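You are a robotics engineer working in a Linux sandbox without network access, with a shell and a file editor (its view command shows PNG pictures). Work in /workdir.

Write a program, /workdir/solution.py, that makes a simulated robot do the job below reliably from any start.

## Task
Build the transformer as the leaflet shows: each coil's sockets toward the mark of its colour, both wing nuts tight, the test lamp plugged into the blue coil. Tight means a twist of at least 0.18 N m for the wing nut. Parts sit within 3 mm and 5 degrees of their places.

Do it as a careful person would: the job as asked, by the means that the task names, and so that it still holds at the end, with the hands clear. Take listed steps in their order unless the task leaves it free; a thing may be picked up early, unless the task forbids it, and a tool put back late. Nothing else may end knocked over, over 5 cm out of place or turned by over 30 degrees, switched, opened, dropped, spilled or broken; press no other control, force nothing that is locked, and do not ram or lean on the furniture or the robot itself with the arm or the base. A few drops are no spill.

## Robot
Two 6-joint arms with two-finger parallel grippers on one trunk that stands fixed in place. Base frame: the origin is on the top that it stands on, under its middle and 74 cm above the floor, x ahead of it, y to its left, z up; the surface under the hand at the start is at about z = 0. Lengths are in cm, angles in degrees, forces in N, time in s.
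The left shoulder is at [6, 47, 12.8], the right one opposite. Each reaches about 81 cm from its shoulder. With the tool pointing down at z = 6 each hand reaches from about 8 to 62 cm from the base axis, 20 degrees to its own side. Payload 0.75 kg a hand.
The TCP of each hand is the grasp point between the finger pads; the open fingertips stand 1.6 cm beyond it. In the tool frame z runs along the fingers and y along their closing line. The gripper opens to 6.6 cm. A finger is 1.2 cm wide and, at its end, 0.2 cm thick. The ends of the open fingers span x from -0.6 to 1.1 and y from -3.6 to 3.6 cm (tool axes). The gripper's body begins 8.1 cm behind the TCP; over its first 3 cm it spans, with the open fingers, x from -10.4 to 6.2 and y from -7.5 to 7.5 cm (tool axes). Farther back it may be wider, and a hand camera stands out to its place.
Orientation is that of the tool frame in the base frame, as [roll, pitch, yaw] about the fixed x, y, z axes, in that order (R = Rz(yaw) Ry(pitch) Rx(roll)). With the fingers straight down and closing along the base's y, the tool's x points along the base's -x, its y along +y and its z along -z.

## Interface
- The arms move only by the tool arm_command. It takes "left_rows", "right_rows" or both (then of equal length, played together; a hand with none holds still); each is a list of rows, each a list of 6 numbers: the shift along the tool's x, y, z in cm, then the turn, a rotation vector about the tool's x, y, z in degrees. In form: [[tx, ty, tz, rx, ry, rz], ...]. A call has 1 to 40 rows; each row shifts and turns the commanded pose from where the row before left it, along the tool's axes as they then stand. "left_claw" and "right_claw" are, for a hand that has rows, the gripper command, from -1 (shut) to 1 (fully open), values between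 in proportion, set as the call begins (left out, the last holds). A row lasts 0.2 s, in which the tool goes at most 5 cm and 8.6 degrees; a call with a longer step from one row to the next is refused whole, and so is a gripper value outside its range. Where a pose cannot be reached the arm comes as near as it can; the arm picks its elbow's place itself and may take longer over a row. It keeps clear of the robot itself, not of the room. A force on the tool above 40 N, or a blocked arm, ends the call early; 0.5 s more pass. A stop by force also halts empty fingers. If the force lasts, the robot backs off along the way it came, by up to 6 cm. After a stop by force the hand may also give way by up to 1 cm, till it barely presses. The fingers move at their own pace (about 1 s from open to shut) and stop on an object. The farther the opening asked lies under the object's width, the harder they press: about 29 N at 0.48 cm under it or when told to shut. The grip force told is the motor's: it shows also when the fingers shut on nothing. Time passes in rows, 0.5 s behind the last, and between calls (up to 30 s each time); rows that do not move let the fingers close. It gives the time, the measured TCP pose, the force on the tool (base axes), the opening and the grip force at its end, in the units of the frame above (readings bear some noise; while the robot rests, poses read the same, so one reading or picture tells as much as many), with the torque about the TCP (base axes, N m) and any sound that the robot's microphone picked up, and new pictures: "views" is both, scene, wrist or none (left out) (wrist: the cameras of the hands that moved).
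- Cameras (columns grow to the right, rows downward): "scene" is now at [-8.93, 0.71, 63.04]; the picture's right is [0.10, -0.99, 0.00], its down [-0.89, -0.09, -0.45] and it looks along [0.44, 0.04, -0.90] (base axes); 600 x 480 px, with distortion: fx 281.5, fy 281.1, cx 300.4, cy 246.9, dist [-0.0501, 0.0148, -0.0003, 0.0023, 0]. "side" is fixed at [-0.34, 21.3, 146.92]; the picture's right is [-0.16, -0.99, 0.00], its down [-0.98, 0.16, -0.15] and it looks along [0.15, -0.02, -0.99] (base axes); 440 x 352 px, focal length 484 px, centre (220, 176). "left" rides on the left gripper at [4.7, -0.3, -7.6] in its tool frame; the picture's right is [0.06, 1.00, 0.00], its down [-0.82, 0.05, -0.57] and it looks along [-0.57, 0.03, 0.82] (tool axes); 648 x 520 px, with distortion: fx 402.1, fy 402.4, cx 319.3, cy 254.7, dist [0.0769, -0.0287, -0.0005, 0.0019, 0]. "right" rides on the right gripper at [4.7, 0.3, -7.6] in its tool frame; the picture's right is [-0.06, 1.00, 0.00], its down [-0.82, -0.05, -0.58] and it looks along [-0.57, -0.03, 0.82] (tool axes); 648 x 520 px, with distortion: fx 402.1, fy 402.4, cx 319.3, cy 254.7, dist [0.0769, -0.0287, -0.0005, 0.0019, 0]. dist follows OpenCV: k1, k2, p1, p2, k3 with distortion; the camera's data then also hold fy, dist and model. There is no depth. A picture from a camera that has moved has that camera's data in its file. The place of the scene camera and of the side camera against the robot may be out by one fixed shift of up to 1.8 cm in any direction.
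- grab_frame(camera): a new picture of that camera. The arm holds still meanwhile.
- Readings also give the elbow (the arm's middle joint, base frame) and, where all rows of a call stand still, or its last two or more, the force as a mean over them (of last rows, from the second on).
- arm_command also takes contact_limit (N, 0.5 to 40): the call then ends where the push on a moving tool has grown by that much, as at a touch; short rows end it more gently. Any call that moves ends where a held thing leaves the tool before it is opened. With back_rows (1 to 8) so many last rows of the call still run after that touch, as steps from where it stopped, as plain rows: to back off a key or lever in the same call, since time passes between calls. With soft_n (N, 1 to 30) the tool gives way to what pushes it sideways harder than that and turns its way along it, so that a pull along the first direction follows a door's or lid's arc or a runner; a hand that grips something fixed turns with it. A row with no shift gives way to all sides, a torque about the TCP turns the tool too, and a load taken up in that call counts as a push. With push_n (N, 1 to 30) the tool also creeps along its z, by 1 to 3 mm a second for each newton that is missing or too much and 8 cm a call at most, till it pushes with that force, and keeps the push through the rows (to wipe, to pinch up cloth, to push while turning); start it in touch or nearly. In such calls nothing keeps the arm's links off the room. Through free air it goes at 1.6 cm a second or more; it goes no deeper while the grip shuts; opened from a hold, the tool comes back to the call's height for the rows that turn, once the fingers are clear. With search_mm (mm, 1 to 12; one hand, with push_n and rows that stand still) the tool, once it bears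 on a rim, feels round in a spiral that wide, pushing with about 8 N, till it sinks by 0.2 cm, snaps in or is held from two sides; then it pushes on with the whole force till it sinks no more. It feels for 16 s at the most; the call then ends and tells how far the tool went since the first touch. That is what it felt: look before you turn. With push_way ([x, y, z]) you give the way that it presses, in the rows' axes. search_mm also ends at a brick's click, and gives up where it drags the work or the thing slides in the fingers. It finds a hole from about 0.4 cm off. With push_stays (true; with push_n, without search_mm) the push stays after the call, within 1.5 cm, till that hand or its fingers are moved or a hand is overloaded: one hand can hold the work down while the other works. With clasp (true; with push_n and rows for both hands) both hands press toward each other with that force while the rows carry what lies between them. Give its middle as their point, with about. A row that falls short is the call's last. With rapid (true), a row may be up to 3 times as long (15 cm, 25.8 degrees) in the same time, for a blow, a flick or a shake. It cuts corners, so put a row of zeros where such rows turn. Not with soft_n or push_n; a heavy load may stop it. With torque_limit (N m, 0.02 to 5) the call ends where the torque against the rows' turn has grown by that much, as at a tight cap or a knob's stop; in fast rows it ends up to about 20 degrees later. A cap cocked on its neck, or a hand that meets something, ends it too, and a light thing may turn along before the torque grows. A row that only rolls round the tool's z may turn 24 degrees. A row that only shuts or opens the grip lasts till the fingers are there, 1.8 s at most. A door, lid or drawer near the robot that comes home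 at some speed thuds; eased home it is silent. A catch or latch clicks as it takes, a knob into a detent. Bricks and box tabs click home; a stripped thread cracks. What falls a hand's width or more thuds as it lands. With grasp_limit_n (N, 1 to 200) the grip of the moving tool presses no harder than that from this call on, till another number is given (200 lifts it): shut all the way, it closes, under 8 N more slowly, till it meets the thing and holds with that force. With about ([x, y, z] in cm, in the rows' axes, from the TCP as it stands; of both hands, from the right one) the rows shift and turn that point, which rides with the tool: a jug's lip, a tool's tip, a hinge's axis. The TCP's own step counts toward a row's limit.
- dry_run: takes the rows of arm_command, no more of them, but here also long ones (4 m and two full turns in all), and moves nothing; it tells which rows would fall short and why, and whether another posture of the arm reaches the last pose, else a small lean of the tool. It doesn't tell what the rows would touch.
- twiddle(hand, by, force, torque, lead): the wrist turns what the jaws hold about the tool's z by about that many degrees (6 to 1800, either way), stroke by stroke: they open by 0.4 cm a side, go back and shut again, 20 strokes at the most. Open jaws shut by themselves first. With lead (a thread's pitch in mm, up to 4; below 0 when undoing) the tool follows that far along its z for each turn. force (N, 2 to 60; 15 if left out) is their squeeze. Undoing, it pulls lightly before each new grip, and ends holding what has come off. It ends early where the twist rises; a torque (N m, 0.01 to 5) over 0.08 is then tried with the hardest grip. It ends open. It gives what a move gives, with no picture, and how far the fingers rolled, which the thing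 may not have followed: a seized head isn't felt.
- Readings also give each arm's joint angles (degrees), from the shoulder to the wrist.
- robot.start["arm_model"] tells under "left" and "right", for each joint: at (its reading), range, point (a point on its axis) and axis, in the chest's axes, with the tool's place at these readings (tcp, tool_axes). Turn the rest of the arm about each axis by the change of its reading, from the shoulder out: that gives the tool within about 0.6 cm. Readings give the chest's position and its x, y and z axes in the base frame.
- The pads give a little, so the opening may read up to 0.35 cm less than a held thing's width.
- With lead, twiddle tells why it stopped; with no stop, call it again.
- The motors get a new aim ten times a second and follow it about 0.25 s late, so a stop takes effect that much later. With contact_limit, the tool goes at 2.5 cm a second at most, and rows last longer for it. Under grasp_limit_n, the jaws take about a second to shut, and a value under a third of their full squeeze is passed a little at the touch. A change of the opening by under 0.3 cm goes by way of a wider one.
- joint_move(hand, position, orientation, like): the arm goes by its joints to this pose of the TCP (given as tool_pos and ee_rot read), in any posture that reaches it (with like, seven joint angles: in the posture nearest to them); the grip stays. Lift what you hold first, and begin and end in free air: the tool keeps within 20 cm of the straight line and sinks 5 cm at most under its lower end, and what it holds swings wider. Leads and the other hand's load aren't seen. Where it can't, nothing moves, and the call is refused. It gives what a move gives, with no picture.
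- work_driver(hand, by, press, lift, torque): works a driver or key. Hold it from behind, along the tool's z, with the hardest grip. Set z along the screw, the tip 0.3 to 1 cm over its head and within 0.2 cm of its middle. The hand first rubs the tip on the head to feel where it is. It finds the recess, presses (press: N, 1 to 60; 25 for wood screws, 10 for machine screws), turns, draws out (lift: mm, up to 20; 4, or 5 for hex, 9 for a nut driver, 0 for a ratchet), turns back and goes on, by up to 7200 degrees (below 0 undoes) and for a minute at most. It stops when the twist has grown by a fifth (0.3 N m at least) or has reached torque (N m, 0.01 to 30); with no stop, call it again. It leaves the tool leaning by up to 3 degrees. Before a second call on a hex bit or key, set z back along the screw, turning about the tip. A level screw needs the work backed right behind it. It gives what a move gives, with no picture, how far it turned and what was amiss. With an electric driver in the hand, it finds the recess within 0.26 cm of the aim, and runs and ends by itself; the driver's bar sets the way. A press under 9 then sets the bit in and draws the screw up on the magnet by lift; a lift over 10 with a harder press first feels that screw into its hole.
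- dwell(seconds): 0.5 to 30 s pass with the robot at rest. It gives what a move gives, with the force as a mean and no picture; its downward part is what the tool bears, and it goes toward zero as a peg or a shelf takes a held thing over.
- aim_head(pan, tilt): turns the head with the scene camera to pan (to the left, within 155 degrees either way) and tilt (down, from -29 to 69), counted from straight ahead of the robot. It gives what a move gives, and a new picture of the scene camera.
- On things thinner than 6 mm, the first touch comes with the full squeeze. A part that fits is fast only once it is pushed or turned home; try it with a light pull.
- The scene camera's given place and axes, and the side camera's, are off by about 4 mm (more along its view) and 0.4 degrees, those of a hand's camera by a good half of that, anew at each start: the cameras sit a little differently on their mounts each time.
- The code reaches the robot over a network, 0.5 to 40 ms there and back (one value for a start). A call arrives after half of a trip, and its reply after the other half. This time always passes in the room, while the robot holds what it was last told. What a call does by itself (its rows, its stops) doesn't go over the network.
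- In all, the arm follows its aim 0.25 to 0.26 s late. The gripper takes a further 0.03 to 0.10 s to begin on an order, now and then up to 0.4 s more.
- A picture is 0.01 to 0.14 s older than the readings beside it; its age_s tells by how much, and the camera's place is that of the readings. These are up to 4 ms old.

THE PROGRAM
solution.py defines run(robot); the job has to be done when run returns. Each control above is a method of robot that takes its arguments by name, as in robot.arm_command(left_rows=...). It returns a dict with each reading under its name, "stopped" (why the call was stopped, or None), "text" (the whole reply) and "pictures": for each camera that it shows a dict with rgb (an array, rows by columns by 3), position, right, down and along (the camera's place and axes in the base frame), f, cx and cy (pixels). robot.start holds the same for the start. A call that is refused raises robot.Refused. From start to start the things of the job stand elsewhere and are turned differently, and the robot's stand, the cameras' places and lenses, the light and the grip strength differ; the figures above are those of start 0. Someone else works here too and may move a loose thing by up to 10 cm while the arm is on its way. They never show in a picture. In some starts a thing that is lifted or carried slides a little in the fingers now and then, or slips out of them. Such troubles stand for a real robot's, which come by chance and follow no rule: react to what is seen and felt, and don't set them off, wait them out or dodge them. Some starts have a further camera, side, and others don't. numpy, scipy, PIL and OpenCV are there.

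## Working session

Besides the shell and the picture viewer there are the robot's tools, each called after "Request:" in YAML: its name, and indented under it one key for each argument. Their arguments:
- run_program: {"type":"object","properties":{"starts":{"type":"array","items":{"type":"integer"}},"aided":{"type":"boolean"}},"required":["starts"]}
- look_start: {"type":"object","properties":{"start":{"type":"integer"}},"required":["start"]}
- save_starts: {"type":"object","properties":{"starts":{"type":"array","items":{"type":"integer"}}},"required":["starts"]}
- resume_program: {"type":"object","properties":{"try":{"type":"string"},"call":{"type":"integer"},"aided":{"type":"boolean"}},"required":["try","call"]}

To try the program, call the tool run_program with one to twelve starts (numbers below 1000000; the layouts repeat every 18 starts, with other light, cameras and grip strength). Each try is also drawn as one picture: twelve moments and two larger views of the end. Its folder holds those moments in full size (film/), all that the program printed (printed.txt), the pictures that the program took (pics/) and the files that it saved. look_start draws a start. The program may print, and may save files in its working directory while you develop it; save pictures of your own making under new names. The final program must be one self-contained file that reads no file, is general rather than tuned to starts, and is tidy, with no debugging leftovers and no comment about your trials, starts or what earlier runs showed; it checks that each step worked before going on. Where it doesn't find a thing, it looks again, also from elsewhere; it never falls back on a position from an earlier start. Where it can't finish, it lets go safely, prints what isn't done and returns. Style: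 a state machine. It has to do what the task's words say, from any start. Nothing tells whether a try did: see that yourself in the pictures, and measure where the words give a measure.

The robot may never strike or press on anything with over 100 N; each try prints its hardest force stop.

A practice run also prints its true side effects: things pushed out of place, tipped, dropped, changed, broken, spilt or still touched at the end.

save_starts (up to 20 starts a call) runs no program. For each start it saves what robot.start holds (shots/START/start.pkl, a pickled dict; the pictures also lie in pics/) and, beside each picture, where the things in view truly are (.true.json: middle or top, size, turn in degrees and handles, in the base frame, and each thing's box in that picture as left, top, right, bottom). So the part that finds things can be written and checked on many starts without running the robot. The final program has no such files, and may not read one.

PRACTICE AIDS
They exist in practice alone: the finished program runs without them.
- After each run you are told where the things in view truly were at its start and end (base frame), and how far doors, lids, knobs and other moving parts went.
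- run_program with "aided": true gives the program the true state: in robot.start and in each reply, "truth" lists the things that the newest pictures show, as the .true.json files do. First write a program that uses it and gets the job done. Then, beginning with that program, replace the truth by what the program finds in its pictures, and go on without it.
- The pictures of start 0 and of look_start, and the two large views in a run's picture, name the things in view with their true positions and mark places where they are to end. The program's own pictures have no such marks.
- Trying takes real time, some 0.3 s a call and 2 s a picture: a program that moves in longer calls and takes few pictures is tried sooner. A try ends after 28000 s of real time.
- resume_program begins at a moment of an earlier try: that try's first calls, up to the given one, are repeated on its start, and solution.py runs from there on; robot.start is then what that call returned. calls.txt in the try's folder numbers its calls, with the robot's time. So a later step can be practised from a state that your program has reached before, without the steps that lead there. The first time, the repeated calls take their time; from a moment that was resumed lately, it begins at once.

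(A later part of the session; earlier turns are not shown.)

Request:
run_program:
  starts: [0,6,9,10,11,19]
  aided: true

```text
start 0: the program ran to its end; ended at 753 s after 528 calls; force stops 0; side effects: none; picture: runs/019_start0/film.png
truly, at the start (base frame, cm): iron core middle [30.6, 24.5, 4.6], turned -90.0 degrees; red coil middle [19.5, 27.8, 3.1], turned -82.0 degrees; blue coil middle [19.8, 19.1, 3.1], turned -96.0 degrees; iron yoke middle [33.4, -22.5, 2.0], turned -4.0 degrees; clamp bar middle [24.8, -17.5, 2.2], turned -90.0 degrees; wing nut middle [15.9, -11.0, 2.0], turned -160.0 degrees; wing nut middle [18.3, -16.2, 2.0], turned -160.0 degrees; test lamp middle [17.1, -22.5, 3.8], turned -90.0 degrees; core stand middle [20.4, 3.0, 7.2], turned -90.0 degrees; grey work board middle [25.6, 3.0, 1.3], turned -90.0 degrees; transformer leaflet middle [54.9, 41.2, 13.3], turned -89.0 degrees; red patch lead middle [32.0, 43.0, 0.2]; red banana plug middle [17.0, 41.0, 0.6], turned 94.0 degrees; yellow patch lead middle [32.0, 49.4, 0.2]; red banana plug middle [17.0, 45.0, 0.6], turned 117.0 degrees; yellow banana plug middle [17.0, 47.4, 0.6], turned -95.0 degrees
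truly, at the end (base frame, cm): iron core middle [21.6, 2.8, 6.4], turned 90.0 degrees; red coil middle [20.3, 6.4, 6.9], turned -89.0 degrees; blue coil middle [20.3, -0.9, 6.9], turned -89.0 degrees; iron yoke middle [21.6, 2.8, 10.4], turned 90.0 degrees; clamp bar middle [21.7, 2.8, 11.8], turned -90.0 degrees; wing nut middle [21.6, 10.6, 13.2], turned -163.0 degrees; wing nut middle [21.6, -5.0, 13.2], turned 101.0 degrees; test lamp middle [17.5, -1.0, 7.7], turned 91.0 degrees; red banana plug middle [17.0, 41.0, 0.6], turned 94.0 degrees; red patch lead middle [32.0, 43.0, 0.2]; knurled nut middle [16.9, -39.5, 1.7], turned 180.0 degrees; red banana plug middle [17.0, 45.0, 0.6], turned 117.0 degrees; yellow banana plug middle [17.0, 47.4, 0.6], turned -95.0 degrees; yellow patch lead middle [32.0, 49.4, 0.2]; yellow banana plug middle [17.0, 51.4, 0.6], turned 91.0 degrees; repair board middle [35.1, -45.5, 0.5], turned 0.0 degrees
The transformer is built.

start 6: the program ran to its end; ended at 753 s after 507 calls; force stops 0; side effects: none; picture: runs/019_start6/film.png
truly, at the start (base frame, cm): iron core middle [35.6, 19.5, 4.6], turned -90.0 degrees; red coil middle [24.5, 22.8, 3.1], turned -82.0 degrees; blue coil middle [24.8, 14.1, 3.1], turned -96.0 degrees; iron yoke middle [38.4, -27.5, 2.0], turned -4.0 degrees; clamp bar middle [29.8, -22.5, 2.2], turned -90.0 degrees; wing nut middle [20.9, -16.0, 2.0], turned -160.0 degrees; wing nut middle [23.3, -21.2, 2.0], turned -160.0 degrees; test lamp middle [22.1, -27.5, 3.8], turned -90.0 degrees; core stand middle [25.3, -2.0, 7.2], turned -90.0 degrees; grey work board middle [30.6, -2.0, 1.3], turned -90.0 degrees; red banana plug middle [22.0, 36.0, 0.6], turned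 94.0 degrees; red patch lead middle [37.0, 38.0, 0.2]; knurled nut middle [21.9, -44.5, 1.7], turned 180.0 degrees; red banana plug middle [22.0, 40.0, 0.6], turned 117.0 degrees; transformer leaflet middle [60.6, 36.5, 13.3], turned -90.0 degrees; yellow banana plug middle [22.0, 42.4, 0.6], turned -95.0 degrees
truly, at the end (base frame, cm): iron core middle [26.6, -2.1, 6.4], turned -90.0 degrees; red coil middle [25.3, 1.6, 6.9], turned -89.0 degrees; blue coil middle [25.3, -5.8, 6.9], turned -91.0 degrees; iron yoke middle [26.6, -2.0, 10.4], turned 90.0 degrees; clamp bar middle [26.5, -2.1, 11.8], turned 90.0 degrees; wing nut middle [26.6, 5.8, 13.2], turned -164.0 degrees; wing nut middle [26.6, -9.8, 13.2], turned 107.0 degrees; test lamp middle [22.5, -5.7, 7.7], turned 89.0 degrees; red banana plug middle [22.0, 36.0, 0.6], turned 94.0 degrees; red patch lead middle [37.0, 38.0, 0.2]; red banana plug middle [22.0, 40.0, 0.6], turned 117.0 degrees; knurled nut middle [21.9, -44.5, 1.7], turned 180.0 degrees; yellow banana plug middle [22.0, 42.4, 0.6], turned -95.0 degrees; yellow patch lead middle [37.0, 44.4, 0.2]; yellow banana plug middle [22.0, 46.4, 0.6], turned 91.0 degrees; black banana plug middle [22.0, 48.8, 0.6], turned 112.0 degrees
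Trouble at the second nut: the second nut isn't where it was.
The transformer is built.

start 9: the program ran to its end; ended at 673 s after 453 calls; force stops 0; side effects: none; picture: runs/019_start9/film.png
truly, at the start (base frame, cm): iron core middle [35.6, 19.5, 4.6], turned -90.0 degrees; red coil middle [24.5, 22.8, 3.1], turned -82.0 degrees; blue coil middle [24.8, 14.1, 3.1], turned -96.0 degrees; iron yoke middle [38.4, -27.5, 2.0], turned -4.0 degrees; clamp bar middle [29.8, -22.5, 2.2], turned -90.0 degrees; wing nut middle [20.9, -16.0, 2.0], turned -160.0 degrees; wing nut middle [23.3, -21.2, 2.0], turned -160.0 degrees; test lamp middle [22.1, -27.5, 3.8], turned -90.0 degrees; core stand middle [25.3, -2.0, 7.2], turned -90.0 degrees; grey work board middle [30.6, -2.0, 1.3], turned -90.0 degrees; knurled nut middle [21.9, -44.5, 1.7], turned 180.0 degrees; air duct middle [52.3, -45.0, 1.7], turned 0.0 degrees; repair board middle [40.1, -50.5, 0.5], turned 0.0 degrees; class computer middle [34.1, -54.0, 3.7], turned 0.0 degrees; red banana plug middle [22.0, 36.0, 0.6], turned 94.0 degrees; red patch lead middle [37.0, 38.0, 0.2]
truly, at the end (base frame, cm): iron core middle [26.6, -2.1, 6.4], turned -90.0 degrees; red coil middle [25.2, 1.6, 6.9], turned -90.0 degrees; blue coil middle [25.3, -5.7, 6.9], turned -92.0 degrees; iron yoke middle [26.7, -2.0, 10.4], turned 90.0 degrees; clamp bar middle [26.6, -2.1, 11.8], turned 90.0 degrees; wing nut middle [26.6, 5.8, 13.2], turned -164.0 degrees; wing nut middle [26.6, -9.8, 13.2], turned 106.0 degrees; test lamp middle [22.5, -5.6, 7.7], turned 89.0 degrees; red banana plug middle [22.0, 36.0, 0.6], turned 94.0 degrees; knurled nut middle [21.9, -44.5, 1.7], turned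 180.0 degrees; red patch lead middle [37.0, 38.0, 0.2]; red banana plug middle [22.0, 40.0, 0.6], turned 117.0 degrees; yellow banana plug middle [22.0, 42.4, 0.6], turned -95.0 degrees; yellow patch lead middle [37.0, 44.4, 0.2]; yellow banana plug middle [22.0, 46.4, 0.6], turned 91.0 degrees; repair board middle [40.1, -50.5, 0.5], turned 0.0 degrees
The transformer is built.

start 10: the program ran to its end; ended at 711 s after 496 calls; force stops 0; side effects: none; picture: runs/019_start10/film.png
truly, at the start (base frame, cm): iron core middle [35.6, 19.5, 4.6], turned -90.0 degrees; red coil middle [24.5, 22.8, 3.1], turned -82.0 degrees; blue coil middle [24.8, 14.1, 3.1], turned -96.0 degrees; iron yoke middle [38.4, -27.5, 2.0], turned -4.0 degrees; clamp bar middle [29.8, -22.5, 2.2], turned -90.0 degrees; wing nut middle [20.9, -16.0, 2.0], turned -160.0 degrees; wing nut middle [23.3, -21.2, 2.0], turned -160.0 degrees; test lamp middle [22.1, -27.5, 3.8], turned -90.0 degrees; core stand middle [25.3, -2.0, 7.2], turned -90.0 degrees; grey work board middle [30.6, -2.0, 1.3], turned -90.0 degrees; knurled nut middle [21.9, -44.5, 1.7], turned 180.0 degrees; air duct middle [52.3, -45.0, 1.7], turned 0.0 degrees; repair board middle [40.1, -50.5, 0.5], turned 0.0 degrees; class computer middle [34.1, -54.0, 3.7], turned 0.0 degrees; red banana plug middle [22.0, 36.0, 0.6], turned 94.0 degrees; red patch lead middle [37.0, 38.0, 0.2]
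truly, at the end (base frame, cm): iron core middle [26.7, -2.0, 6.4], turned -90.0 degrees; red coil middle [25.2, 1.7, 6.9], turned -90.0 degrees; blue coil middle [25.4, -5.7, 6.9], turned -90.0 degrees; iron yoke middle [26.6, -1.9, 10.4], turned 90.0 degrees; clamp bar middle [26.6, -2.0, 11.8], turned 90.0 degrees; wing nut middle [26.7, 5.8, 13.2], turned -166.0 degrees; wing nut middle [26.7, -9.8, 13.2], turned 105.0 degrees; test lamp middle [22.5, -5.7, 7.7], turned -90.0 degrees; red banana plug middle [22.0, 36.0, 0.6], turned 94.0 degrees; knurled nut middle [21.9, -44.5, 1.7], turned 180.0 degrees; red patch lead middle [37.0, 38.0, 0.2]; red banana plug middle [22.0, 40.0, 0.6], turned 117.0 degrees; yellow banana plug middle [22.0, 42.4, 0.6], turned -95.0 degrees; yellow patch lead middle [37.0, 44.4, 0.2]; yellow banana plug middle [22.0, 46.4, 0.6], turned 91.0 degrees; repair board middle [40.1, -50.5, 0.5], turned 0.0 degrees
Trouble at the red coil: the red coil isn't where it was.
The transformer is built.

start 11: the program ran to its end; ended at 843 s after 584 calls; force stops 0; side effects: none; picture: runs/019_start11/film.png
truly, at the start (base frame, cm): iron core middle [35.6, 19.5, 4.6], turned -90.0 degrees; red coil middle [24.5, 22.8, 3.1], turned -82.0 degrees; blue coil middle [24.8, 14.1, 3.1], turned -96.0 degrees; iron yoke middle [38.4, -27.5, 2.0], turned -4.0 degrees; clamp bar middle [29.8, -22.5, 2.2], turned -90.0 degrees; wing nut middle [20.9, -16.0, 2.0], turned -160.0 degrees; wing nut middle [23.3, -21.2, 2.0], turned -160.0 degrees; test lamp middle [22.1, -27.5, 3.8], turned -90.0 degrees; core stand middle [25.3, -2.0, 7.2], turned -90.0 degrees; grey work board middle [30.6, -2.0, 1.3], turned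 -90.0 degrees; red banana plug middle [22.0, 36.0, 0.6], turned 94.0 degrees; red patch lead middle [37.0, 38.0, 0.2]; knurled nut middle [21.9, -44.5, 1.7], turned 180.0 degrees; red banana plug middle [22.0, 40.0, 0.6], turned 117.0 degrees; transformer leaflet middle [60.6, 36.5, 13.3], turned -90.0 degrees; yellow banana plug middle [22.0, 42.4, 0.6], turned -95.0 degrees
truly, at the end (base frame, cm): iron core middle [26.6, -2.0, 6.4], turned -90.0 degrees; red coil middle [25.2, 1.6, 6.9], turned -89.0 degrees; blue coil middle [25.3, -5.6, 6.9], turned -92.0 degrees; iron yoke middle [26.6, -1.9, 10.4], turned 90.0 degrees; clamp bar middle [26.6, -2.0, 11.8], turned 90.0 degrees; wing nut middle [26.6, 5.8, 13.2], turned -166.0 degrees; wing nut middle [26.6, -9.8, 13.2], turned 106.0 degrees; test lamp middle [22.4, -5.5, 7.7], turned -91.0 degrees; red banana plug middle [22.0, 36.0, 0.6], turned 94.0 degrees; knurled nut middle [21.9, -44.5, 1.7], turned 180.0 degrees; red patch lead middle [37.0, 38.0, 0.2]; red banana plug middle [22.0, 40.0, 0.6], turned 117.0 degrees; yellow banana plug middle [22.0, 42.4, 0.6], turned -95.0 degrees; yellow patch lead middle [37.0, 44.4, 0.2]; yellow banana plug middle [22.0, 46.4, 0.6], turned 91.0 degrees; repair board middle [40.1, -50.5, 0.5], turned 0.0 degrees
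Trouble at the core: the left arm was stopped: stopped in row 14 (left hand): the held thing left the tool; the commanded pose is now the measured one.
Trouble at the core: the left arm was stopped: stopped in row 10 (left hand): the held thing left the tool; the commanded pose is now the measured one.
Trouble at the second nut: the second nut isn't where it was.
The transformer is built.

start 19: the program ran to its end; ended at 674 s after 443 calls; force stops 0; side effects: none; picture: runs/019_start19/film.png
truly, at the start (base frame, cm): iron core middle [35.6, 24.5, 4.6], turned -90.0 degrees; red coil middle [24.5, 27.8, 3.1], turned -82.0 degrees; blue coil middle [24.8, 19.1, 3.1], turned -96.0 degrees; iron yoke middle [38.4, -22.5, 2.0], turned -4.0 degrees; clamp bar middle [29.8, -17.5, 2.2], turned -90.0 degrees; wing nut middle [20.9, -11.0, 2.0], turned -160.0 degrees; wing nut middle [23.3, -16.2, 2.0], turned -160.0 degrees; test lamp middle [22.1, -22.5, 3.8], turned -90.0 degrees; core stand middle [25.4, 3.0, 7.2], turned -90.0 degrees; grey work board middle [30.6, 3.0, 1.3], turned -90.0 degrees; knurled nut middle [21.9, -39.5, 1.7], turned 180.0 degrees; red banana plug middle [22.0, 41.0, 0.6], turned 94.0 degrees; red patch lead middle [37.0, 43.0, 0.2]; red banana plug middle [22.0, 45.0, 0.6], turned 117.0 degrees; air duct middle [52.3, -40.0, 1.7], turned 0.0 degrees; repair board middle [40.1, -45.5, 0.5], turned 0.0 degrees
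truly, at the end (base frame, cm): iron core middle [26.6, 2.9, 6.4], turned 90.0 degrees; red coil middle [25.3, 6.6, 6.9], turned -90.0 degrees; blue coil middle [25.3, -0.7, 6.9], turned -92.0 degrees; iron yoke middle [26.7, 2.9, 10.4], turned -90.0 degrees; clamp bar middle [26.6, 2.9, 11.8], turned 90.0 degrees; wing nut middle [26.7, 10.8, 13.2], turned -165.0 degrees; wing nut middle [26.6, -4.8, 13.2], turned 105.0 degrees; test lamp middle [22.5, -0.6, 7.7], turned 88.0 degrees; red banana plug middle [22.0, 41.0, 0.6], turned 94.0 degrees; red patch lead middle [37.0, 43.0, 0.2]; red banana plug middle [22.0, 45.0, 0.6], turned 117.0 degrees; knurled nut middle [21.9, -39.5, 1.7], turned 180.0 degrees; yellow banana plug middle [22.0, 47.4, 0.6], turned -95.0 degrees; yellow patch lead middle [37.0, 49.4, 0.2]; yellow banana plug middle [22.0, 51.4, 0.6], turned 91.0 degrees; black banana plug middle [22.0, 53.8, 0.6], turned 112.0 degrees
The transformer is built.
```

```bash
cd /workdir && for s in 0 6 9 10 11 19; do echo "=== $s"; grep -E "^Trouble|widened|before|afar|square|hover|  end |released|snap|cpu" runs/019_start$s/dev.txt | cut -c1-170; done | head -330
```

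```text
=== 0
     widened left ['stand'] [0.6  0.62]
     hover (-0.01 -0.02 2.18 | -0.3 0.3 0.3) [0.05 0.05 0.05 0.2  0.28 0.18]
     end (0.03 -0.00 0.07 | 0.1 -0.2 -0.1)
     released (-0.06 0.04 0.03 | -0.4 -0.5 -179.9)
     hover (-0.01 0.02 4.85 | 0.4 -0.2 0.0) [0.04 0.05 0.04 0.22 0.21 0.19]
     end (0.03 -0.01 0.10 | 0.2 -0.1 0.1)
     released (0.02 0.02 0.14 | -0.4 0.1 0.4)
     before (-0.14 3.66 8.05 | 0.9 0.1 179.8) [0.03 0.04 0.04]
     afar [ 0.6 99.4] (-0.15 3.69 8.07 | 1.0 0.1 179.8) [0.02 0.03 0.04]
     before (-0.15 3.70 8.07 | 1.0 0.1 179.7) [0.02 0.03 0.04]
     afar [  0.82 127.45] (-0.11 3.74 7.98 | 0.9 0.0 179.8) [0.02 0.03 0.03]
     widened left ['stand'] [0.54 0.62]
     hover (-0.02 -0.04 4.77 | 0.4 0.1 0.3) [0.06 0.1  0.07 0.23 0.23 0.37]
     end (0.07 0.10 4.44 | -0.0 -0.6 -0.2)
     before (-0.05 3.67 6.42 | -0.1 -0.7 -179.8) [0.13 0.08 0.04]
     afar [  0.61 101.35] (-0.06 3.73 6.41 | -0.1 -0.6 -179.9) [0.13 0.07 0.04]
     before (0.05 3.75 6.40 | -0.1 -0.6 178.8) [0.04 0.06 0.04]
     afar [  0.85 126.55] (0.06 3.79 6.35 | -0.1 -0.6 178.8) [0.03 0.06 0.02]
     widened left ['stand'] [0.56 0.57 0.5 ]
     hover (-0.07 0.01 4.84 | -0.1 -0.4 0.1) [0.05 0.07 0.06 0.22 0.22 0.68]
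     end (0.02 -0.05 4.51 | -0.2 -0.5 0.1)
     before (-0.00 3.76 6.51 | -0.3 -0.7 -179.5) [0.13 0.07 0.04]
     afar [ 0.61 98.35] (-0.01 3.79 6.50 | -0.2 -0.6 -179.7) [0.13 0.07 0.04]
     before (-0.01 3.80 6.49 | -0.3 -0.6 -179.6) [0.04 0.06 0.03]
     afar [  0.85 128.5 ] (0.02 3.84 6.45 | -0.3 -0.6 -179.6) [0.03 0.06 0.02]
     widened left ['stand'] [0.56 0.56 0.52]
     hover (-0.09 -0.13 4.87 | 0.2 -0.3 -0.1) [0.06 0.07 0.07 0.23 0.23 0.71]
     end (0.07 -0.39 4.69 | -0.6 -0.6 0.1)
     before (-0.08 4.09 6.67 | -0.7 -0.7 -179.1) [0.04 0.05 0.04]
     afar [ 0.6  98.35] (-0.08 4.11 6.67 | -0.7 -0.7 -179.4) [0.04 0.04 0.04]
     before (-0.05 4.11 6.67 | -0.7 -0.7 179.8) [0.03 0.04 0.03]
     afar [  0.85 128.2 ] (-0.04 4.12 6.63 | -0.7 -0.7 179.7) [0.02 0.04 0.02]
     hover (-0.02 0.09 4.82 | 0.0 0.9 0.0) [0.06 0.08 0.06 0.2  0.2  0.68]
     end (0.00 -0.08 -0.02 | -0.3 0.2 2.4)
     released (-0.00 -0.07 -0.00 | -0.7 0.2 2.3)
     hover (0.04 0.02 0.70 | 0.2 0.7 0.1) [0.05 0.05 0.04 0.29 0.73 0.35]
     end (0.02 -0.02 0.02 | 0.2 0.7 0.0)
     released (0.02 -0.03 -0.01 | 0.1 0.3 0.1)
     hover (-0.01 0.05 2.26 | 0.1 -0.1 0.1) [0.04 0.08 0.05 0.32 0.94 0.16]
     end (-0.03 -0.10 0.11 | -1.0 -0.2 -0.0)
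     released (0.08 0.12 0.03 | 0.1 -1.6 -180.0)
     released (9.07 -10.18 -11.38 | -0.1 -0.2 135.1)
     hover (-0.03 0.02 1.46 | -0.5 -0.2 0.2) [0.04 0.04 0.06 0.61 0.61 0.46]
     end (-0.01 -0.00 0.60 | -0.5 -0.6 -0.1)
     hover (-0.03 0.00 1.43 | 0.1 0.5 -0.0) [0.05 0.06 0.07 0.48 0.73 0.49]
     end (0.01 -0.03 0.60 | 0.2 1.1 -0.1)
     hover (-0.01 0.02 1.63 | -0.5 1.9 0.3) [0.05 0.05 0.06 0.42 0.43 0.48]
     end (0.23 -0.12 1.14 | -0.6 1.7 1.4)
     before (-4.42 0.12 2.84 | -0.6 1.7 -178.6) [0.03 0.02 0.03]
     afar [0. 0.] (-4.42 0.12 2.84 | -0.6 1.7 -178.6) [0.03 0.02 0.03]
     before (-4.43 0.11 2.84 | -0.6 1.7 -178.5) [0.03 0.02 0.03]
     afar [ 0.82 15.3 ] (-4.43 0.11 2.85 | -0.7 1.7 -178.5) [0.02 0.02 0.03]
     hover (-0.03 0.02 1.65 | 0.3 1.4 -0.3) [0.05 0.05 0.05 0.38 0.41 0.43]
  #517 742s arm_com r p[16.74, -0.02, 8.28] F[0.4, 1.5, 4.1] M[-0.22, 0.18, -0.08] w3.49 g29 ['heard: snap']
     end (-0.01 -0.01 -0.12 | 0.7 1.4 0.2)
     square (0.08 -0.02 -0.00 | 0.0 -0.0 0.1) (-0.09 0.03 -0.13 | 0.7 1.2 0.3)
cpu 108.982963386
=== 6
     hover (-0.03 0.03 2.21 | 0.0 0.1 -0.2) [0.02 0.02 0.03 0.18 0.24 0.15]
     widened left ['core'] [0.64 0.67 0.64 0.59]
     end (0.03 -0.08 -0.01 | -0.2 1.0 -0.3)
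     released (0.07 -0.06 -0.11 | -0.0 -0.1 -0.0)
     widened left ['stand'] [0.51 0.63]
     hover (-0.00 -0.01 4.84 | -0.1 0.0 0.2) [0.04 0.05 0.05 0.23 0.2  0.2 ]
     end (0.08 -0.03 4.42 | -0.1 -0.1 0.0)
     before (0.09 3.64 6.42 | -0.1 -0.1 -0.1) [0.09 0.04 0.03]
     afar [  0.63 103.25] (0.10 3.66 6.43 | -0.1 -0.1 -0.2) [0.09 0.04 0.03]
     before (0.28 3.64 6.42 | -0.1 -0.1 -1.6) [0.04 0.04 0.03]
     afar [  0.72 109.9 ] (0.27 3.63 6.39 | -0.1 -0.1 -1.5) [0.04 0.03 0.03]
     hover (-0.00 0.03 4.82 | 0.4 -0.3 -0.0) [0.04 0.04 0.04 0.22 0.19 0.32]
     end (-0.04 0.01 0.10 | 0.1 0.9 0.9)
     released (0.01 0.02 0.16 | -0.4 -0.3 0.9)
     before (0.08 -3.41 8.06 | 1.2 0.1 -0.0) [0.02 0.05 0.05]
     afar [  0.62 111.5 ] (0.08 -3.41 8.06 | 1.2 0.1 -0.0) [0.02 0.04 0.04]
     before (0.08 -3.41 8.06 | 1.2 0.1 -0.0) [0.02 0.04 0.04]
     afar [  0.76 127.45] (0.07 -3.45 7.96 | 1.1 0.3 -0.1) [0.02 0.03 0.03]
     hover (-0.00 0.07 4.20 | 0.7 0.1 -0.0) [0.06 0.07 0.06 0.21 0.2  0.19]
     end (0.05 -0.13 -0.02 | -0.4 0.3 0.3)
     released (0.02 -0.08 0.01 | -0.3 0.1 0.2)
     hover (0.00 0.01 0.76 | 0.4 0.8 -0.0) [0.06 0.05 0.05 0.28 0.69 0.39]
     end (0.05 0.02 0.06 | 0.1 1.0 0.1)
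     released (-0.05 0.00 0.04 | 0.2 0.4 -179.9)
     hover (0.05 0.02 2.30 | 0.0 -0.1 0.4) [0.05 0.08 0.06 0.34 0.9  0.17]
     end (0.06 -0.07 -0.08 | -0.6 1.0 0.1)
     released (-0.02 0.08 -0.19 | -0.5 0.8 -180.0)
     hover (0.03 -0.02 1.47 | -0.8 0.1 -0.2) [0.06 0.06 0.07 0.56 0.57 0.49]
     end (0.01 -0.02 0.62 | 0.1 2.3 -0.3)
Trouble at the second nut: the second nut isn't where it was.
     widened right ['stand'] [0.38 0.38 0.33]
     widened right ['second nut'] [0.78 0.75 0.78 0.78]
     released (8.60 -5.01 -11.46 | -0.1 -0.4 134.4)
     hover (0.01 -0.06 1.56 | 0.3 0.0 0.1) [0.06 0.06 0.08 0.64 0.63 0.5 ]
     end (-0.04 -0.01 0.45 | 0.4 -1.0 0.3)
     hover (0.06 -0.04 1.56 | -0.9 0.6 0.1) [0.05 0.05 0.06 0.4  0.41 0.46]
     end (-0.00 -0.03 -0.02 | 0.2 0.3 0.3)
  #497 742s arm_com r p[22.17, -6.07, 8.62] F[-1.2, -4.8, 3.6] M[-0.04, -0.06, 0.04] w3.48 g31 ['heard: snap']
     square (-0.14 -0.01 0.01 | 0.2 -0.0 -1.8) (0.14 -0.14 -0.11 | 0.2 0.2 -1.6)
cpu 126.543565679
=== 9
     hover (0.05 0.03 1.89 | 0.7 -0.2 -0.1) [0.05 0.05 0.06 0.2  0.23 0.18]
     widened left ['core'] [0.53 0.56 0.53 0.52]
     end (-0.27 -0.09 0.77 | -0.4 1.4 -0.8)
     before (-0.27 -0.09 0.77 | -0.4 1.4 -0.8) [0.02 0.02 0.03]
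     afar [ 0.71 65.5 ] (-0.27 -0.08 0.77 | -0.4 1.5 -0.8) [0.02 0.02 0.03]
     before (-0.28 -0.08 0.76 | -0.4 1.5 -0.7) [0.02 0.02 0.03]
     afar [ 0.65 58.  ] (-0.25 -0.08 0.75 | -0.4 1.3 -0.8) [0.02 0.02 0.03]
     widened left ['core'] [0.63 0.64 0.61 0.6 ]
     hover (0.01 -0.04 2.24 | -0.5 -1.1 0.3) [0.06 0.05 0.06 0.19 0.25 0.18]
     end (0.06 -0.01 -0.04 | 0.5 -1.0 -0.1)
     released (0.01 -0.06 -0.10 | 0.1 -0.1 0.2)
     hover (-0.02 -0.01 4.76 | 0.2 -0.2 0.1) [0.06 0.07 0.07 0.24 0.23 0.22]
     end (-0.05 -0.01 0.07 | -0.6 0.3 -0.3)
     released (-0.03 -0.01 0.09 | -0.6 0.0 -0.2)
     before (-0.12 -3.53 8.24 | 1.0 0.1 -0.1) [0.04 0.05 0.05]
     afar [  0.67 107.  ] (-0.12 -3.46 8.25 | 0.9 0.1 -0.1) [0.03 0.04 0.05]
     before (-0.12 -3.46 8.25 | 0.9 0.1 -0.1) [0.03 0.04 0.05]
     afar [  0.8 127. ] (-0.12 -3.53 8.10 | 0.8 0.3 -0.2) [0.02 0.03 0.03]
     hover (0.04 -0.01 4.88 | 0.2 -0.1 0.1) [0.03 0.06 0.04 0.18 0.18 0.17]
     end (0.06 -0.13 -0.02 | -0.2 0.2 0.2)
     released (0.03 -0.11 -0.01 | -0.8 0.5 -0.1)
     hover (-0.00 0.01 0.91 | 0.4 0.7 -0.1) [0.06 0.06 0.06 0.31 0.73 0.38]
     end (0.00 -0.01 0.04 | 0.2 1.1 -0.0)
     released (0.02 0.01 0.00 | 0.1 1.0 -179.9)
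     hover (-0.01 0.01 2.31 | 0.1 0.2 0.0) [0.05 0.08 0.06 0.37 0.92 0.18]
     end (0.02 0.02 -0.04 | -0.3 0.8 0.1)
     released (0.00 -0.11 -0.18 | -1.2 -0.1 180.0)
     hover (0.02 0.02 1.42 | 0.0 0.5 -0.1) [0.03 0.03 0.05 0.51 0.5  0.4 ]
     end (-0.01 0.00 0.57 | 0.2 1.9 -0.1)
     released (8.80 -5.01 -11.53 | 0.6 -0.2 134.8)
     hover (-0.03 -0.03 1.43 | -0.1 -0.8 -0.0) [0.06 0.06 0.07 0.51 0.49 0.39]
     end (-0.02 -0.04 0.50 | 0.2 -0.9 0.1)
     hover (0.04 -0.01 1.56 | 0.2 0.7 0.0) [0.06 0.06 0.07 0.44 0.42 0.46]
     end (0.02 -0.00 0.03 | 0.6 0.5 0.5)
  #443 663s arm_com r p[22.22, -6.19, 8.32] F[-2.1, -4.5, 4.2] M[-0.05, 0.12, -0.04] w3.49 g30 ['heard: snap']
     square (0.03 -0.07 0.02 | 0.0 -0.1 -0.5) (-0.02 0.06 -0.09 | 0.7 0.5 -0.4)
cpu 104.23085481
=== 10
     hover (-0.07 0.12 1.95 | 1.0 0.0 -0.3) [0.06 0.06 0.06 0.21 0.25 0.18]
     end (0.00 -0.06 -0.04 | -0.1 0.1 -0.3)
     released (-0.00 -0.06 -0.11 | 0.1 -0.1 0.1)
Trouble at the red coil: the red coil isn't where it was.
     hover (-0.04 0.09 4.83 | 0.7 -0.2 0.0) [0.06 0.06 0.06 0.23 0.22 0.19]
     end (-0.08 0.06 0.04 | -0.0 0.1 -0.3)
     released (-0.07 0.04 0.03 | -0.1 0.2 -0.6)
     before (0.06 -3.67 8.25 | 0.9 0.1 -0.1) [0.02 0.05 0.05]
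     afar [  0.64 111.5 ] (0.07 -3.69 8.27 | 0.9 0.1 -0.2) [0.02 0.03 0.04]
     before (0.07 -3.70 8.27 | 0.9 0.2 -0.1) [0.02 0.03 0.04]
     afar [  0.86 127.45] (0.07 -3.72 8.21 | 0.9 0.3 -0.2) [0.02 0.03 0.03]
     hover (0.03 -0.00 4.94 | 0.1 0.1 0.1) [0.03 0.04 0.04 0.18 0.17 0.17]
     end (0.07 -0.17 -0.04 | -0.3 -0.3 0.2)
     released (0.02 -0.11 -0.00 | -0.7 0.2 0.2)
     hover (-0.01 -0.09 0.86 | 0.2 0.9 0.0) [0.06 0.06 0.05 0.29 0.7  0.38]
     end (0.02 -0.03 0.01 | 0.0 0.9 -0.0)
     released (-0.02 0.03 -0.02 | -0.2 0.2 -179.9)
     hover (0.01 -0.05 2.16 | -0.2 -0.5 -0.0) [0.06 0.08 0.07 0.36 0.9  0.18]
     widened right ['clamp bar'] [0.69 0.67 0.7  0.68]
     end (0.09 -0.91 -0.08 | -0.9 -0.5 0.0)
     released (-0.06 0.98 -0.14 | -1.1 -0.7 -179.9)
     hover (0.02 -0.02 2.22 | 0.1 0.5 0.0) [0.04 0.07 0.05 0.33 0.89 0.16]
     end (-0.06 0.07 0.37 | -0.7 0.7 -0.1)
     before (0.07 -0.07 8.97 | -0.7 0.6 180.0) [0.02 0.07 0.04]
     afar [ 0.45 60.  ] (0.07 -0.07 8.97 | -0.7 0.6 180.0) [0.02 0.07 0.04]
     before (0.07 -0.06 8.96 | -0.7 0.7 180.0) [0.02 0.06 0.04]
     afar [ 0.57 69.5 ] (0.06 -0.03 8.93 | -0.8 0.7 179.9) [0.02 0.04 0.02]
     hover (0.01 -0.00 2.32 | 0.1 0.2 0.0) [0.05 0.06 0.05 0.28 0.82 0.16]
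     end (0.07 0.06 0.00 | -0.1 0.3 -0.0)
     released (-0.03 -0.13 -0.13 | -1.3 -0.5 -180.0)
     hover (-0.01 0.02 1.26 | 0.3 1.0 -0.2) [0.07 0.07 0.08 0.53 0.51 0.42]
     end (-0.01 -0.01 0.62 | 0.8 0.9 0.4)
     widened right ['second nut'] [0.77 0.78 0.71 0.69]
     released (11.01 -4.95 -11.37 | 0.0 2.2 45.1)
     hover (0.03 0.00 1.35 | -0.0 -0.2 -0.0) [0.05 0.05 0.06 0.48 0.47 0.4 ]
     end (0.00 -0.01 0.51 | 0.4 -0.7 -0.0)
     hover (0.03 0.01 1.62 | -0.6 -1.2 0.1) [0.04 0.05 0.05 0.41 0.33 0.37]
     end (0.00 0.00 -0.00 | -1.3 -0.8 -0.1)
  #486 701s arm_com r p[23.06, -6.38, 8.2] F[3.2, 9.8, -2.6] M[-0.2, 0.16, 0.0] w3.49 g33 ['heard: snap']
     square (0.13 0.01 0.00 | -0.0 0.1 1.1) (0.12 -0.05 -0.10 | -0.5 -0.9 1.0)
cpu 105.749885793
=== 11
Trouble at the core: the left arm was stopped: stopped in row 14 (left hand): the held thing left the tool; the commanded pose is now the measured one.
Trouble at the core: the left arm was stopped: stopped in row 10 (left hand): the held thing left the tool; the commanded pose is now the measured one.
     before (-0.76 0.39 3.19 | 1.2 1.1 -0.3) [0.08 0.03 0.07]
     afar [0. 0.] (-0.76 0.39 3.19 | 1.2 1.1 -0.3) [0.08 0.03 0.07]
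     before (-0.76 0.39 3.20 | 1.2 1.1 -0.3) [0.08 0.03 0.07]
     afar [ 0.68 56.5 ] (-0.72 0.40 3.08 | 1.5 0.7 -0.2) [0.03 0.03 0.03]
     widened left ['stand'] [0.54 0.55 0.52]
     hover (-0.01 0.02 2.14 | 0.1 -0.2 0.0) [0.13 0.05 0.09 0.29 0.42 0.63]
     widened left ['core'] [0.64 0.7  0.67 0.67]
     end (-0.24 -0.07 0.77 | -0.0 1.5 -0.7)
     before (-0.25 -0.07 0.78 | -0.0 1.5 -0.8) [0.09 0.03 0.05]
     afar [ 0.56 11.  ] (-0.24 -0.07 0.78 | -0.0 1.5 -0.7) [0.08 0.03 0.05]
     before (-0.20 -0.06 0.77 | -0.0 1.5 -0.5) [0.08 0.03 0.05]
     afar [ 0.66 68.  ] (0.00 -0.03 0.70 | 0.1 1.0 0.9) [0.03 0.02 0.03]
     hover (0.00 -0.02 2.30 | 0.3 0.6 0.2) [0.07 0.05 0.06 0.2  0.3  0.26]
     widened left ['core'] [0.41 0.43 0.44 0.38]
     end (0.48 0.09 1.98 | -0.4 -7.0 0.6)
     before (0.47 0.09 1.98 | -0.4 -7.0 0.6) [0.07 0.03 0.05]
     afar [0.62 9.  ] (0.48 0.10 1.97 | -0.4 -7.0 0.6) [0.07 0.03 0.05]
     before (0.50 0.10 1.98 | -0.4 -7.0 0.8) [0.07 0.03 0.05]
     afar [ 0.43 50.65] (0.50 0.10 1.98 | -0.4 -7.0 0.8) [0.07 0.03 0.05]
     widened left ['core'] [0.29 0.63 0.62 0.61]
     hover (0.10 -0.04 2.20 | -0.2 0.7 0.1) [0.08 0.06 0.07 0.22 0.35 0.31]
     end (0.17 0.02 -0.07 | -0.2 -0.2 -0.0)
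     released (0.14 0.05 -0.03 | 0.1 -0.9 0.4)
     hover (0.05 0.00 4.83 | 0.3 0.4 -0.0) [0.06 0.09 0.07 0.25 0.24 0.35]
     end (-0.03 -0.01 0.08 | 0.0 1.1 0.5)
     released (0.02 0.01 0.12 | -0.5 -0.0 0.5)
     before (-0.01 -3.65 8.13 | 1.0 0.4 0.4) [0.02 0.04 0.05]
     afar [  0.63 112.  ] (-0.01 -3.65 8.13 | 0.9 0.4 0.4) [0.02 0.03 0.04]
     before (-0.01 -3.66 8.13 | 1.0 0.4 0.4) [0.02 0.03 0.04]
     afar [  0.76 127.45] (-0.03 -3.70 8.03 | 0.9 0.5 0.2) [0.02 0.03 0.03]
     widened left ['stand'] [0.5  0.52 0.46]
     hover (0.04 -0.02 4.95 | 0.0 0.3 -0.0) [0.06 0.08 0.07 0.23 0.23 0.39]
     end (0.03 -0.14 -0.02 | -0.3 0.3 0.3)
     released (0.02 -0.08 -0.00 | -0.3 0.5 -0.2)
     hover (-0.07 -0.06 0.73 | 0.4 1.0 -0.0) [0.06 0.06 0.05 0.31 0.73 0.48]
     end (-0.07 -0.02 0.53 | 0.2 1.2 0.0)
     before (0.07 0.03 7.13 | 0.2 1.2 -180.0) [0.07 0.07 0.03]
     afar [ 0.86 10.  ] (0.07 0.02 7.13 | 0.2 1.2 -180.0) [0.07 0.07 0.03]
     before (0.05 0.03 7.13 | 0.1 1.2 -179.5) [0.06 0.07 0.03]
     afar [ 0.44 59.  ] (0.05 0.03 7.13 | 0.1 1.2 -179.5) [0.06 0.07 0.03]
     hover (0.06 -0.00 0.81 | 0.5 0.2 0.1) [0.08 0.08 0.06 0.3  0.66 0.98]
     end (-0.07 -0.07 0.54 | 0.0 0.6 0.2)
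     before (0.06 0.07 7.13 | 0.0 0.6 -179.3) [0.07 0.09 0.03]
     afar [ 0.74 15.  ] (0.06 0.07 7.13 | 0.1 0.6 -179.3) [0.07 0.08 0.03]
     before (0.07 0.10 7.13 | 0.0 0.6 -179.6) [0.07 0.08 0.03]
     afar [ 0.53 59.  ] (0.07 0.12 7.12 | 0.1 0.6 -179.5) [0.07 0.08 0.02]
     hover (0.02 -0.14 0.85 | 0.5 0.2 0.1) [0.07 0.08 0.04 0.27 0.6  1.04]
     end (0.02 -0.08 0.02 | -0.0 0.4 0.0)
     released (-0.04 0.09 0.02 | 0.2 0.3 -179.9)
     hover (0.04 -0.02 2.27 | -0.1 1.0 -0.0) [0.05 0.08 0.06 0.37 0.93 0.18]
     widened right ['clamp bar'] [0.66 0.75 0.72 0.71]
     end (-0.01 -0.08 -0.13 | -0.9 1.2 0.1)
     released (0.02 0.11 -0.22 | -0.8 1.0 -179.9)
     widened right ['first nut'] [0.63 0.73 0.71 0.68]
     hover (-0.02 -0.02 1.52 | -0.1 0.7 0.0) [0.04 0.04 0.07 0.6  0.6  0.48]
     widened right ['first nut'] [0.71 0.73 0.7  0.69]
     end (-0.06 0.03 0.61 | 0.4 2.8 0.1)
Trouble at the second nut: the second nut isn't where it was.
     widened right ['second nut'] [0.75 0.79 0.76 0.75]
     released (8.92 -5.11 -11.33 | 0.1 0.1 135.0)
     hover (-0.01 0.03 1.42 | 0.1 -0.7 -0.0) [0.05 0.05 0.07 0.55 0.53 0.43]
     end (0.01 0.01 0.58 | 0.2 -0.6 -0.5)
     widened left ['stand'] [0.64 0.66]
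     hover (0.02 -0.02 1.63 | -1.1 -1.3 -0.2) [0.05 0.05 0.05 0.41 0.41 0.45]
     end (-0.00 0.00 -0.02 | -0.8 -0.6 0.8)
  #574 832s arm_com r p[22.32, -5.79, 8.26] F[-1.7, -4.7, 4.6] M[0.02, -0.02, 0.02] w3.50 g22 ['heard: snap']
     square (0.04 0.03 -0.00 | 0.0 0.0 -0.8) (0.04 0.10 -0.12 | -0.7 -0.9 -0.4)
cpu 142.660201515
=== 19
     hover (0.03 -0.02 2.24 | -0.3 -0.1 0.3) [0.04 0.04 0.05 0.2  0.25 0.16]
     end (-0.06 0.09 0.08 | 0.0 0.3 -0.1)
     released (0.03 -0.03 0.01 | -0.6 -0.3 180.0)
     hover (-0.03 0.00 4.82 | 0.4 -0.1 0.0) [0.06 0.06 0.06 0.23 0.23 0.21]
     end (-0.03 0.04 0.12 | 0.2 -0.6 -0.6)
     released (-0.04 0.02 0.08 | 0.2 0.4 -0.4)
     before (0.03 3.63 8.43 | 0.8 0.2 179.6) [0.03 0.04 0.04]
     afar [  0.56 105.5 ] (0.03 3.65 8.43 | 0.8 0.2 179.6) [0.02 0.03 0.04]
     before (0.04 3.65 8.43 | 0.8 0.2 179.6) [0.02 0.03 0.04]
     afar [  0.86 127.45] (0.07 3.68 8.37 | 0.8 0.1 179.6) [0.02 0.03 0.03]
     hover (0.01 0.02 4.91 | 0.3 -0.3 -0.1) [0.06 0.06 0.06 0.2  0.2  0.18]
     end (0.02 -0.08 0.03 | -0.4 -0.2 -0.3)
     released (-0.02 -0.03 -0.01 | -0.2 0.4 -0.2)
     hover (0.07 0.00 0.94 | -0.1 -1.0 0.1) [0.06 0.06 0.05 0.27 0.7  0.36]
     end (-0.05 -0.04 0.02 | -0.1 -0.7 -0.1)
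     released (0.05 0.03 0.00 | 0.1 -0.5 -180.0)
     hover (0.00 0.04 2.24 | 0.1 -0.3 -0.1) [0.04 0.08 0.05 0.33 0.94 0.18]
     end (0.02 0.10 -0.06 | -0.2 -0.3 -0.1)
     released (-0.00 -0.18 -0.17 | -1.1 -0.2 -179.8)
     hover (0.01 0.01 1.43 | -0.2 0.6 -0.0) [0.05 0.05 0.07 0.61 0.6  0.49]
     end (0.01 0.01 0.58 | 0.6 1.5 -0.5)
     widened right ['second nut'] [0.8  0.78 0.74 0.82]
     released (8.65 -10.08 -11.38 | -0.2 0.2 135.4)
     hover (0.01 0.02 1.52 | -1.0 0.1 -0.1) [0.05 0.05 0.07 0.6  0.6  0.48]
     end (-0.01 -0.02 0.51 | -0.7 -0.6 0.4)
     hover (0.02 0.02 1.62 | -0.2 0.8 0.0) [0.02 0.02 0.03 0.4  0.4  0.44]
     end (0.01 0.02 -0.01 | 0.8 0.3 0.2)
  #433 662s arm_com r p[21.71, -0.3, 8.31] F[-0.6, -2.6, 4.2] M[-0.23, 0.01, -0.01] w3.48 g33 ['heard: snap']
     square (-0.01 0.03 0.00 | -0.0 -0.0 -0.9) (0.01 -0.10 -0.12 | 0.6 0.3 -0.6)
cpu 90.907077479
```

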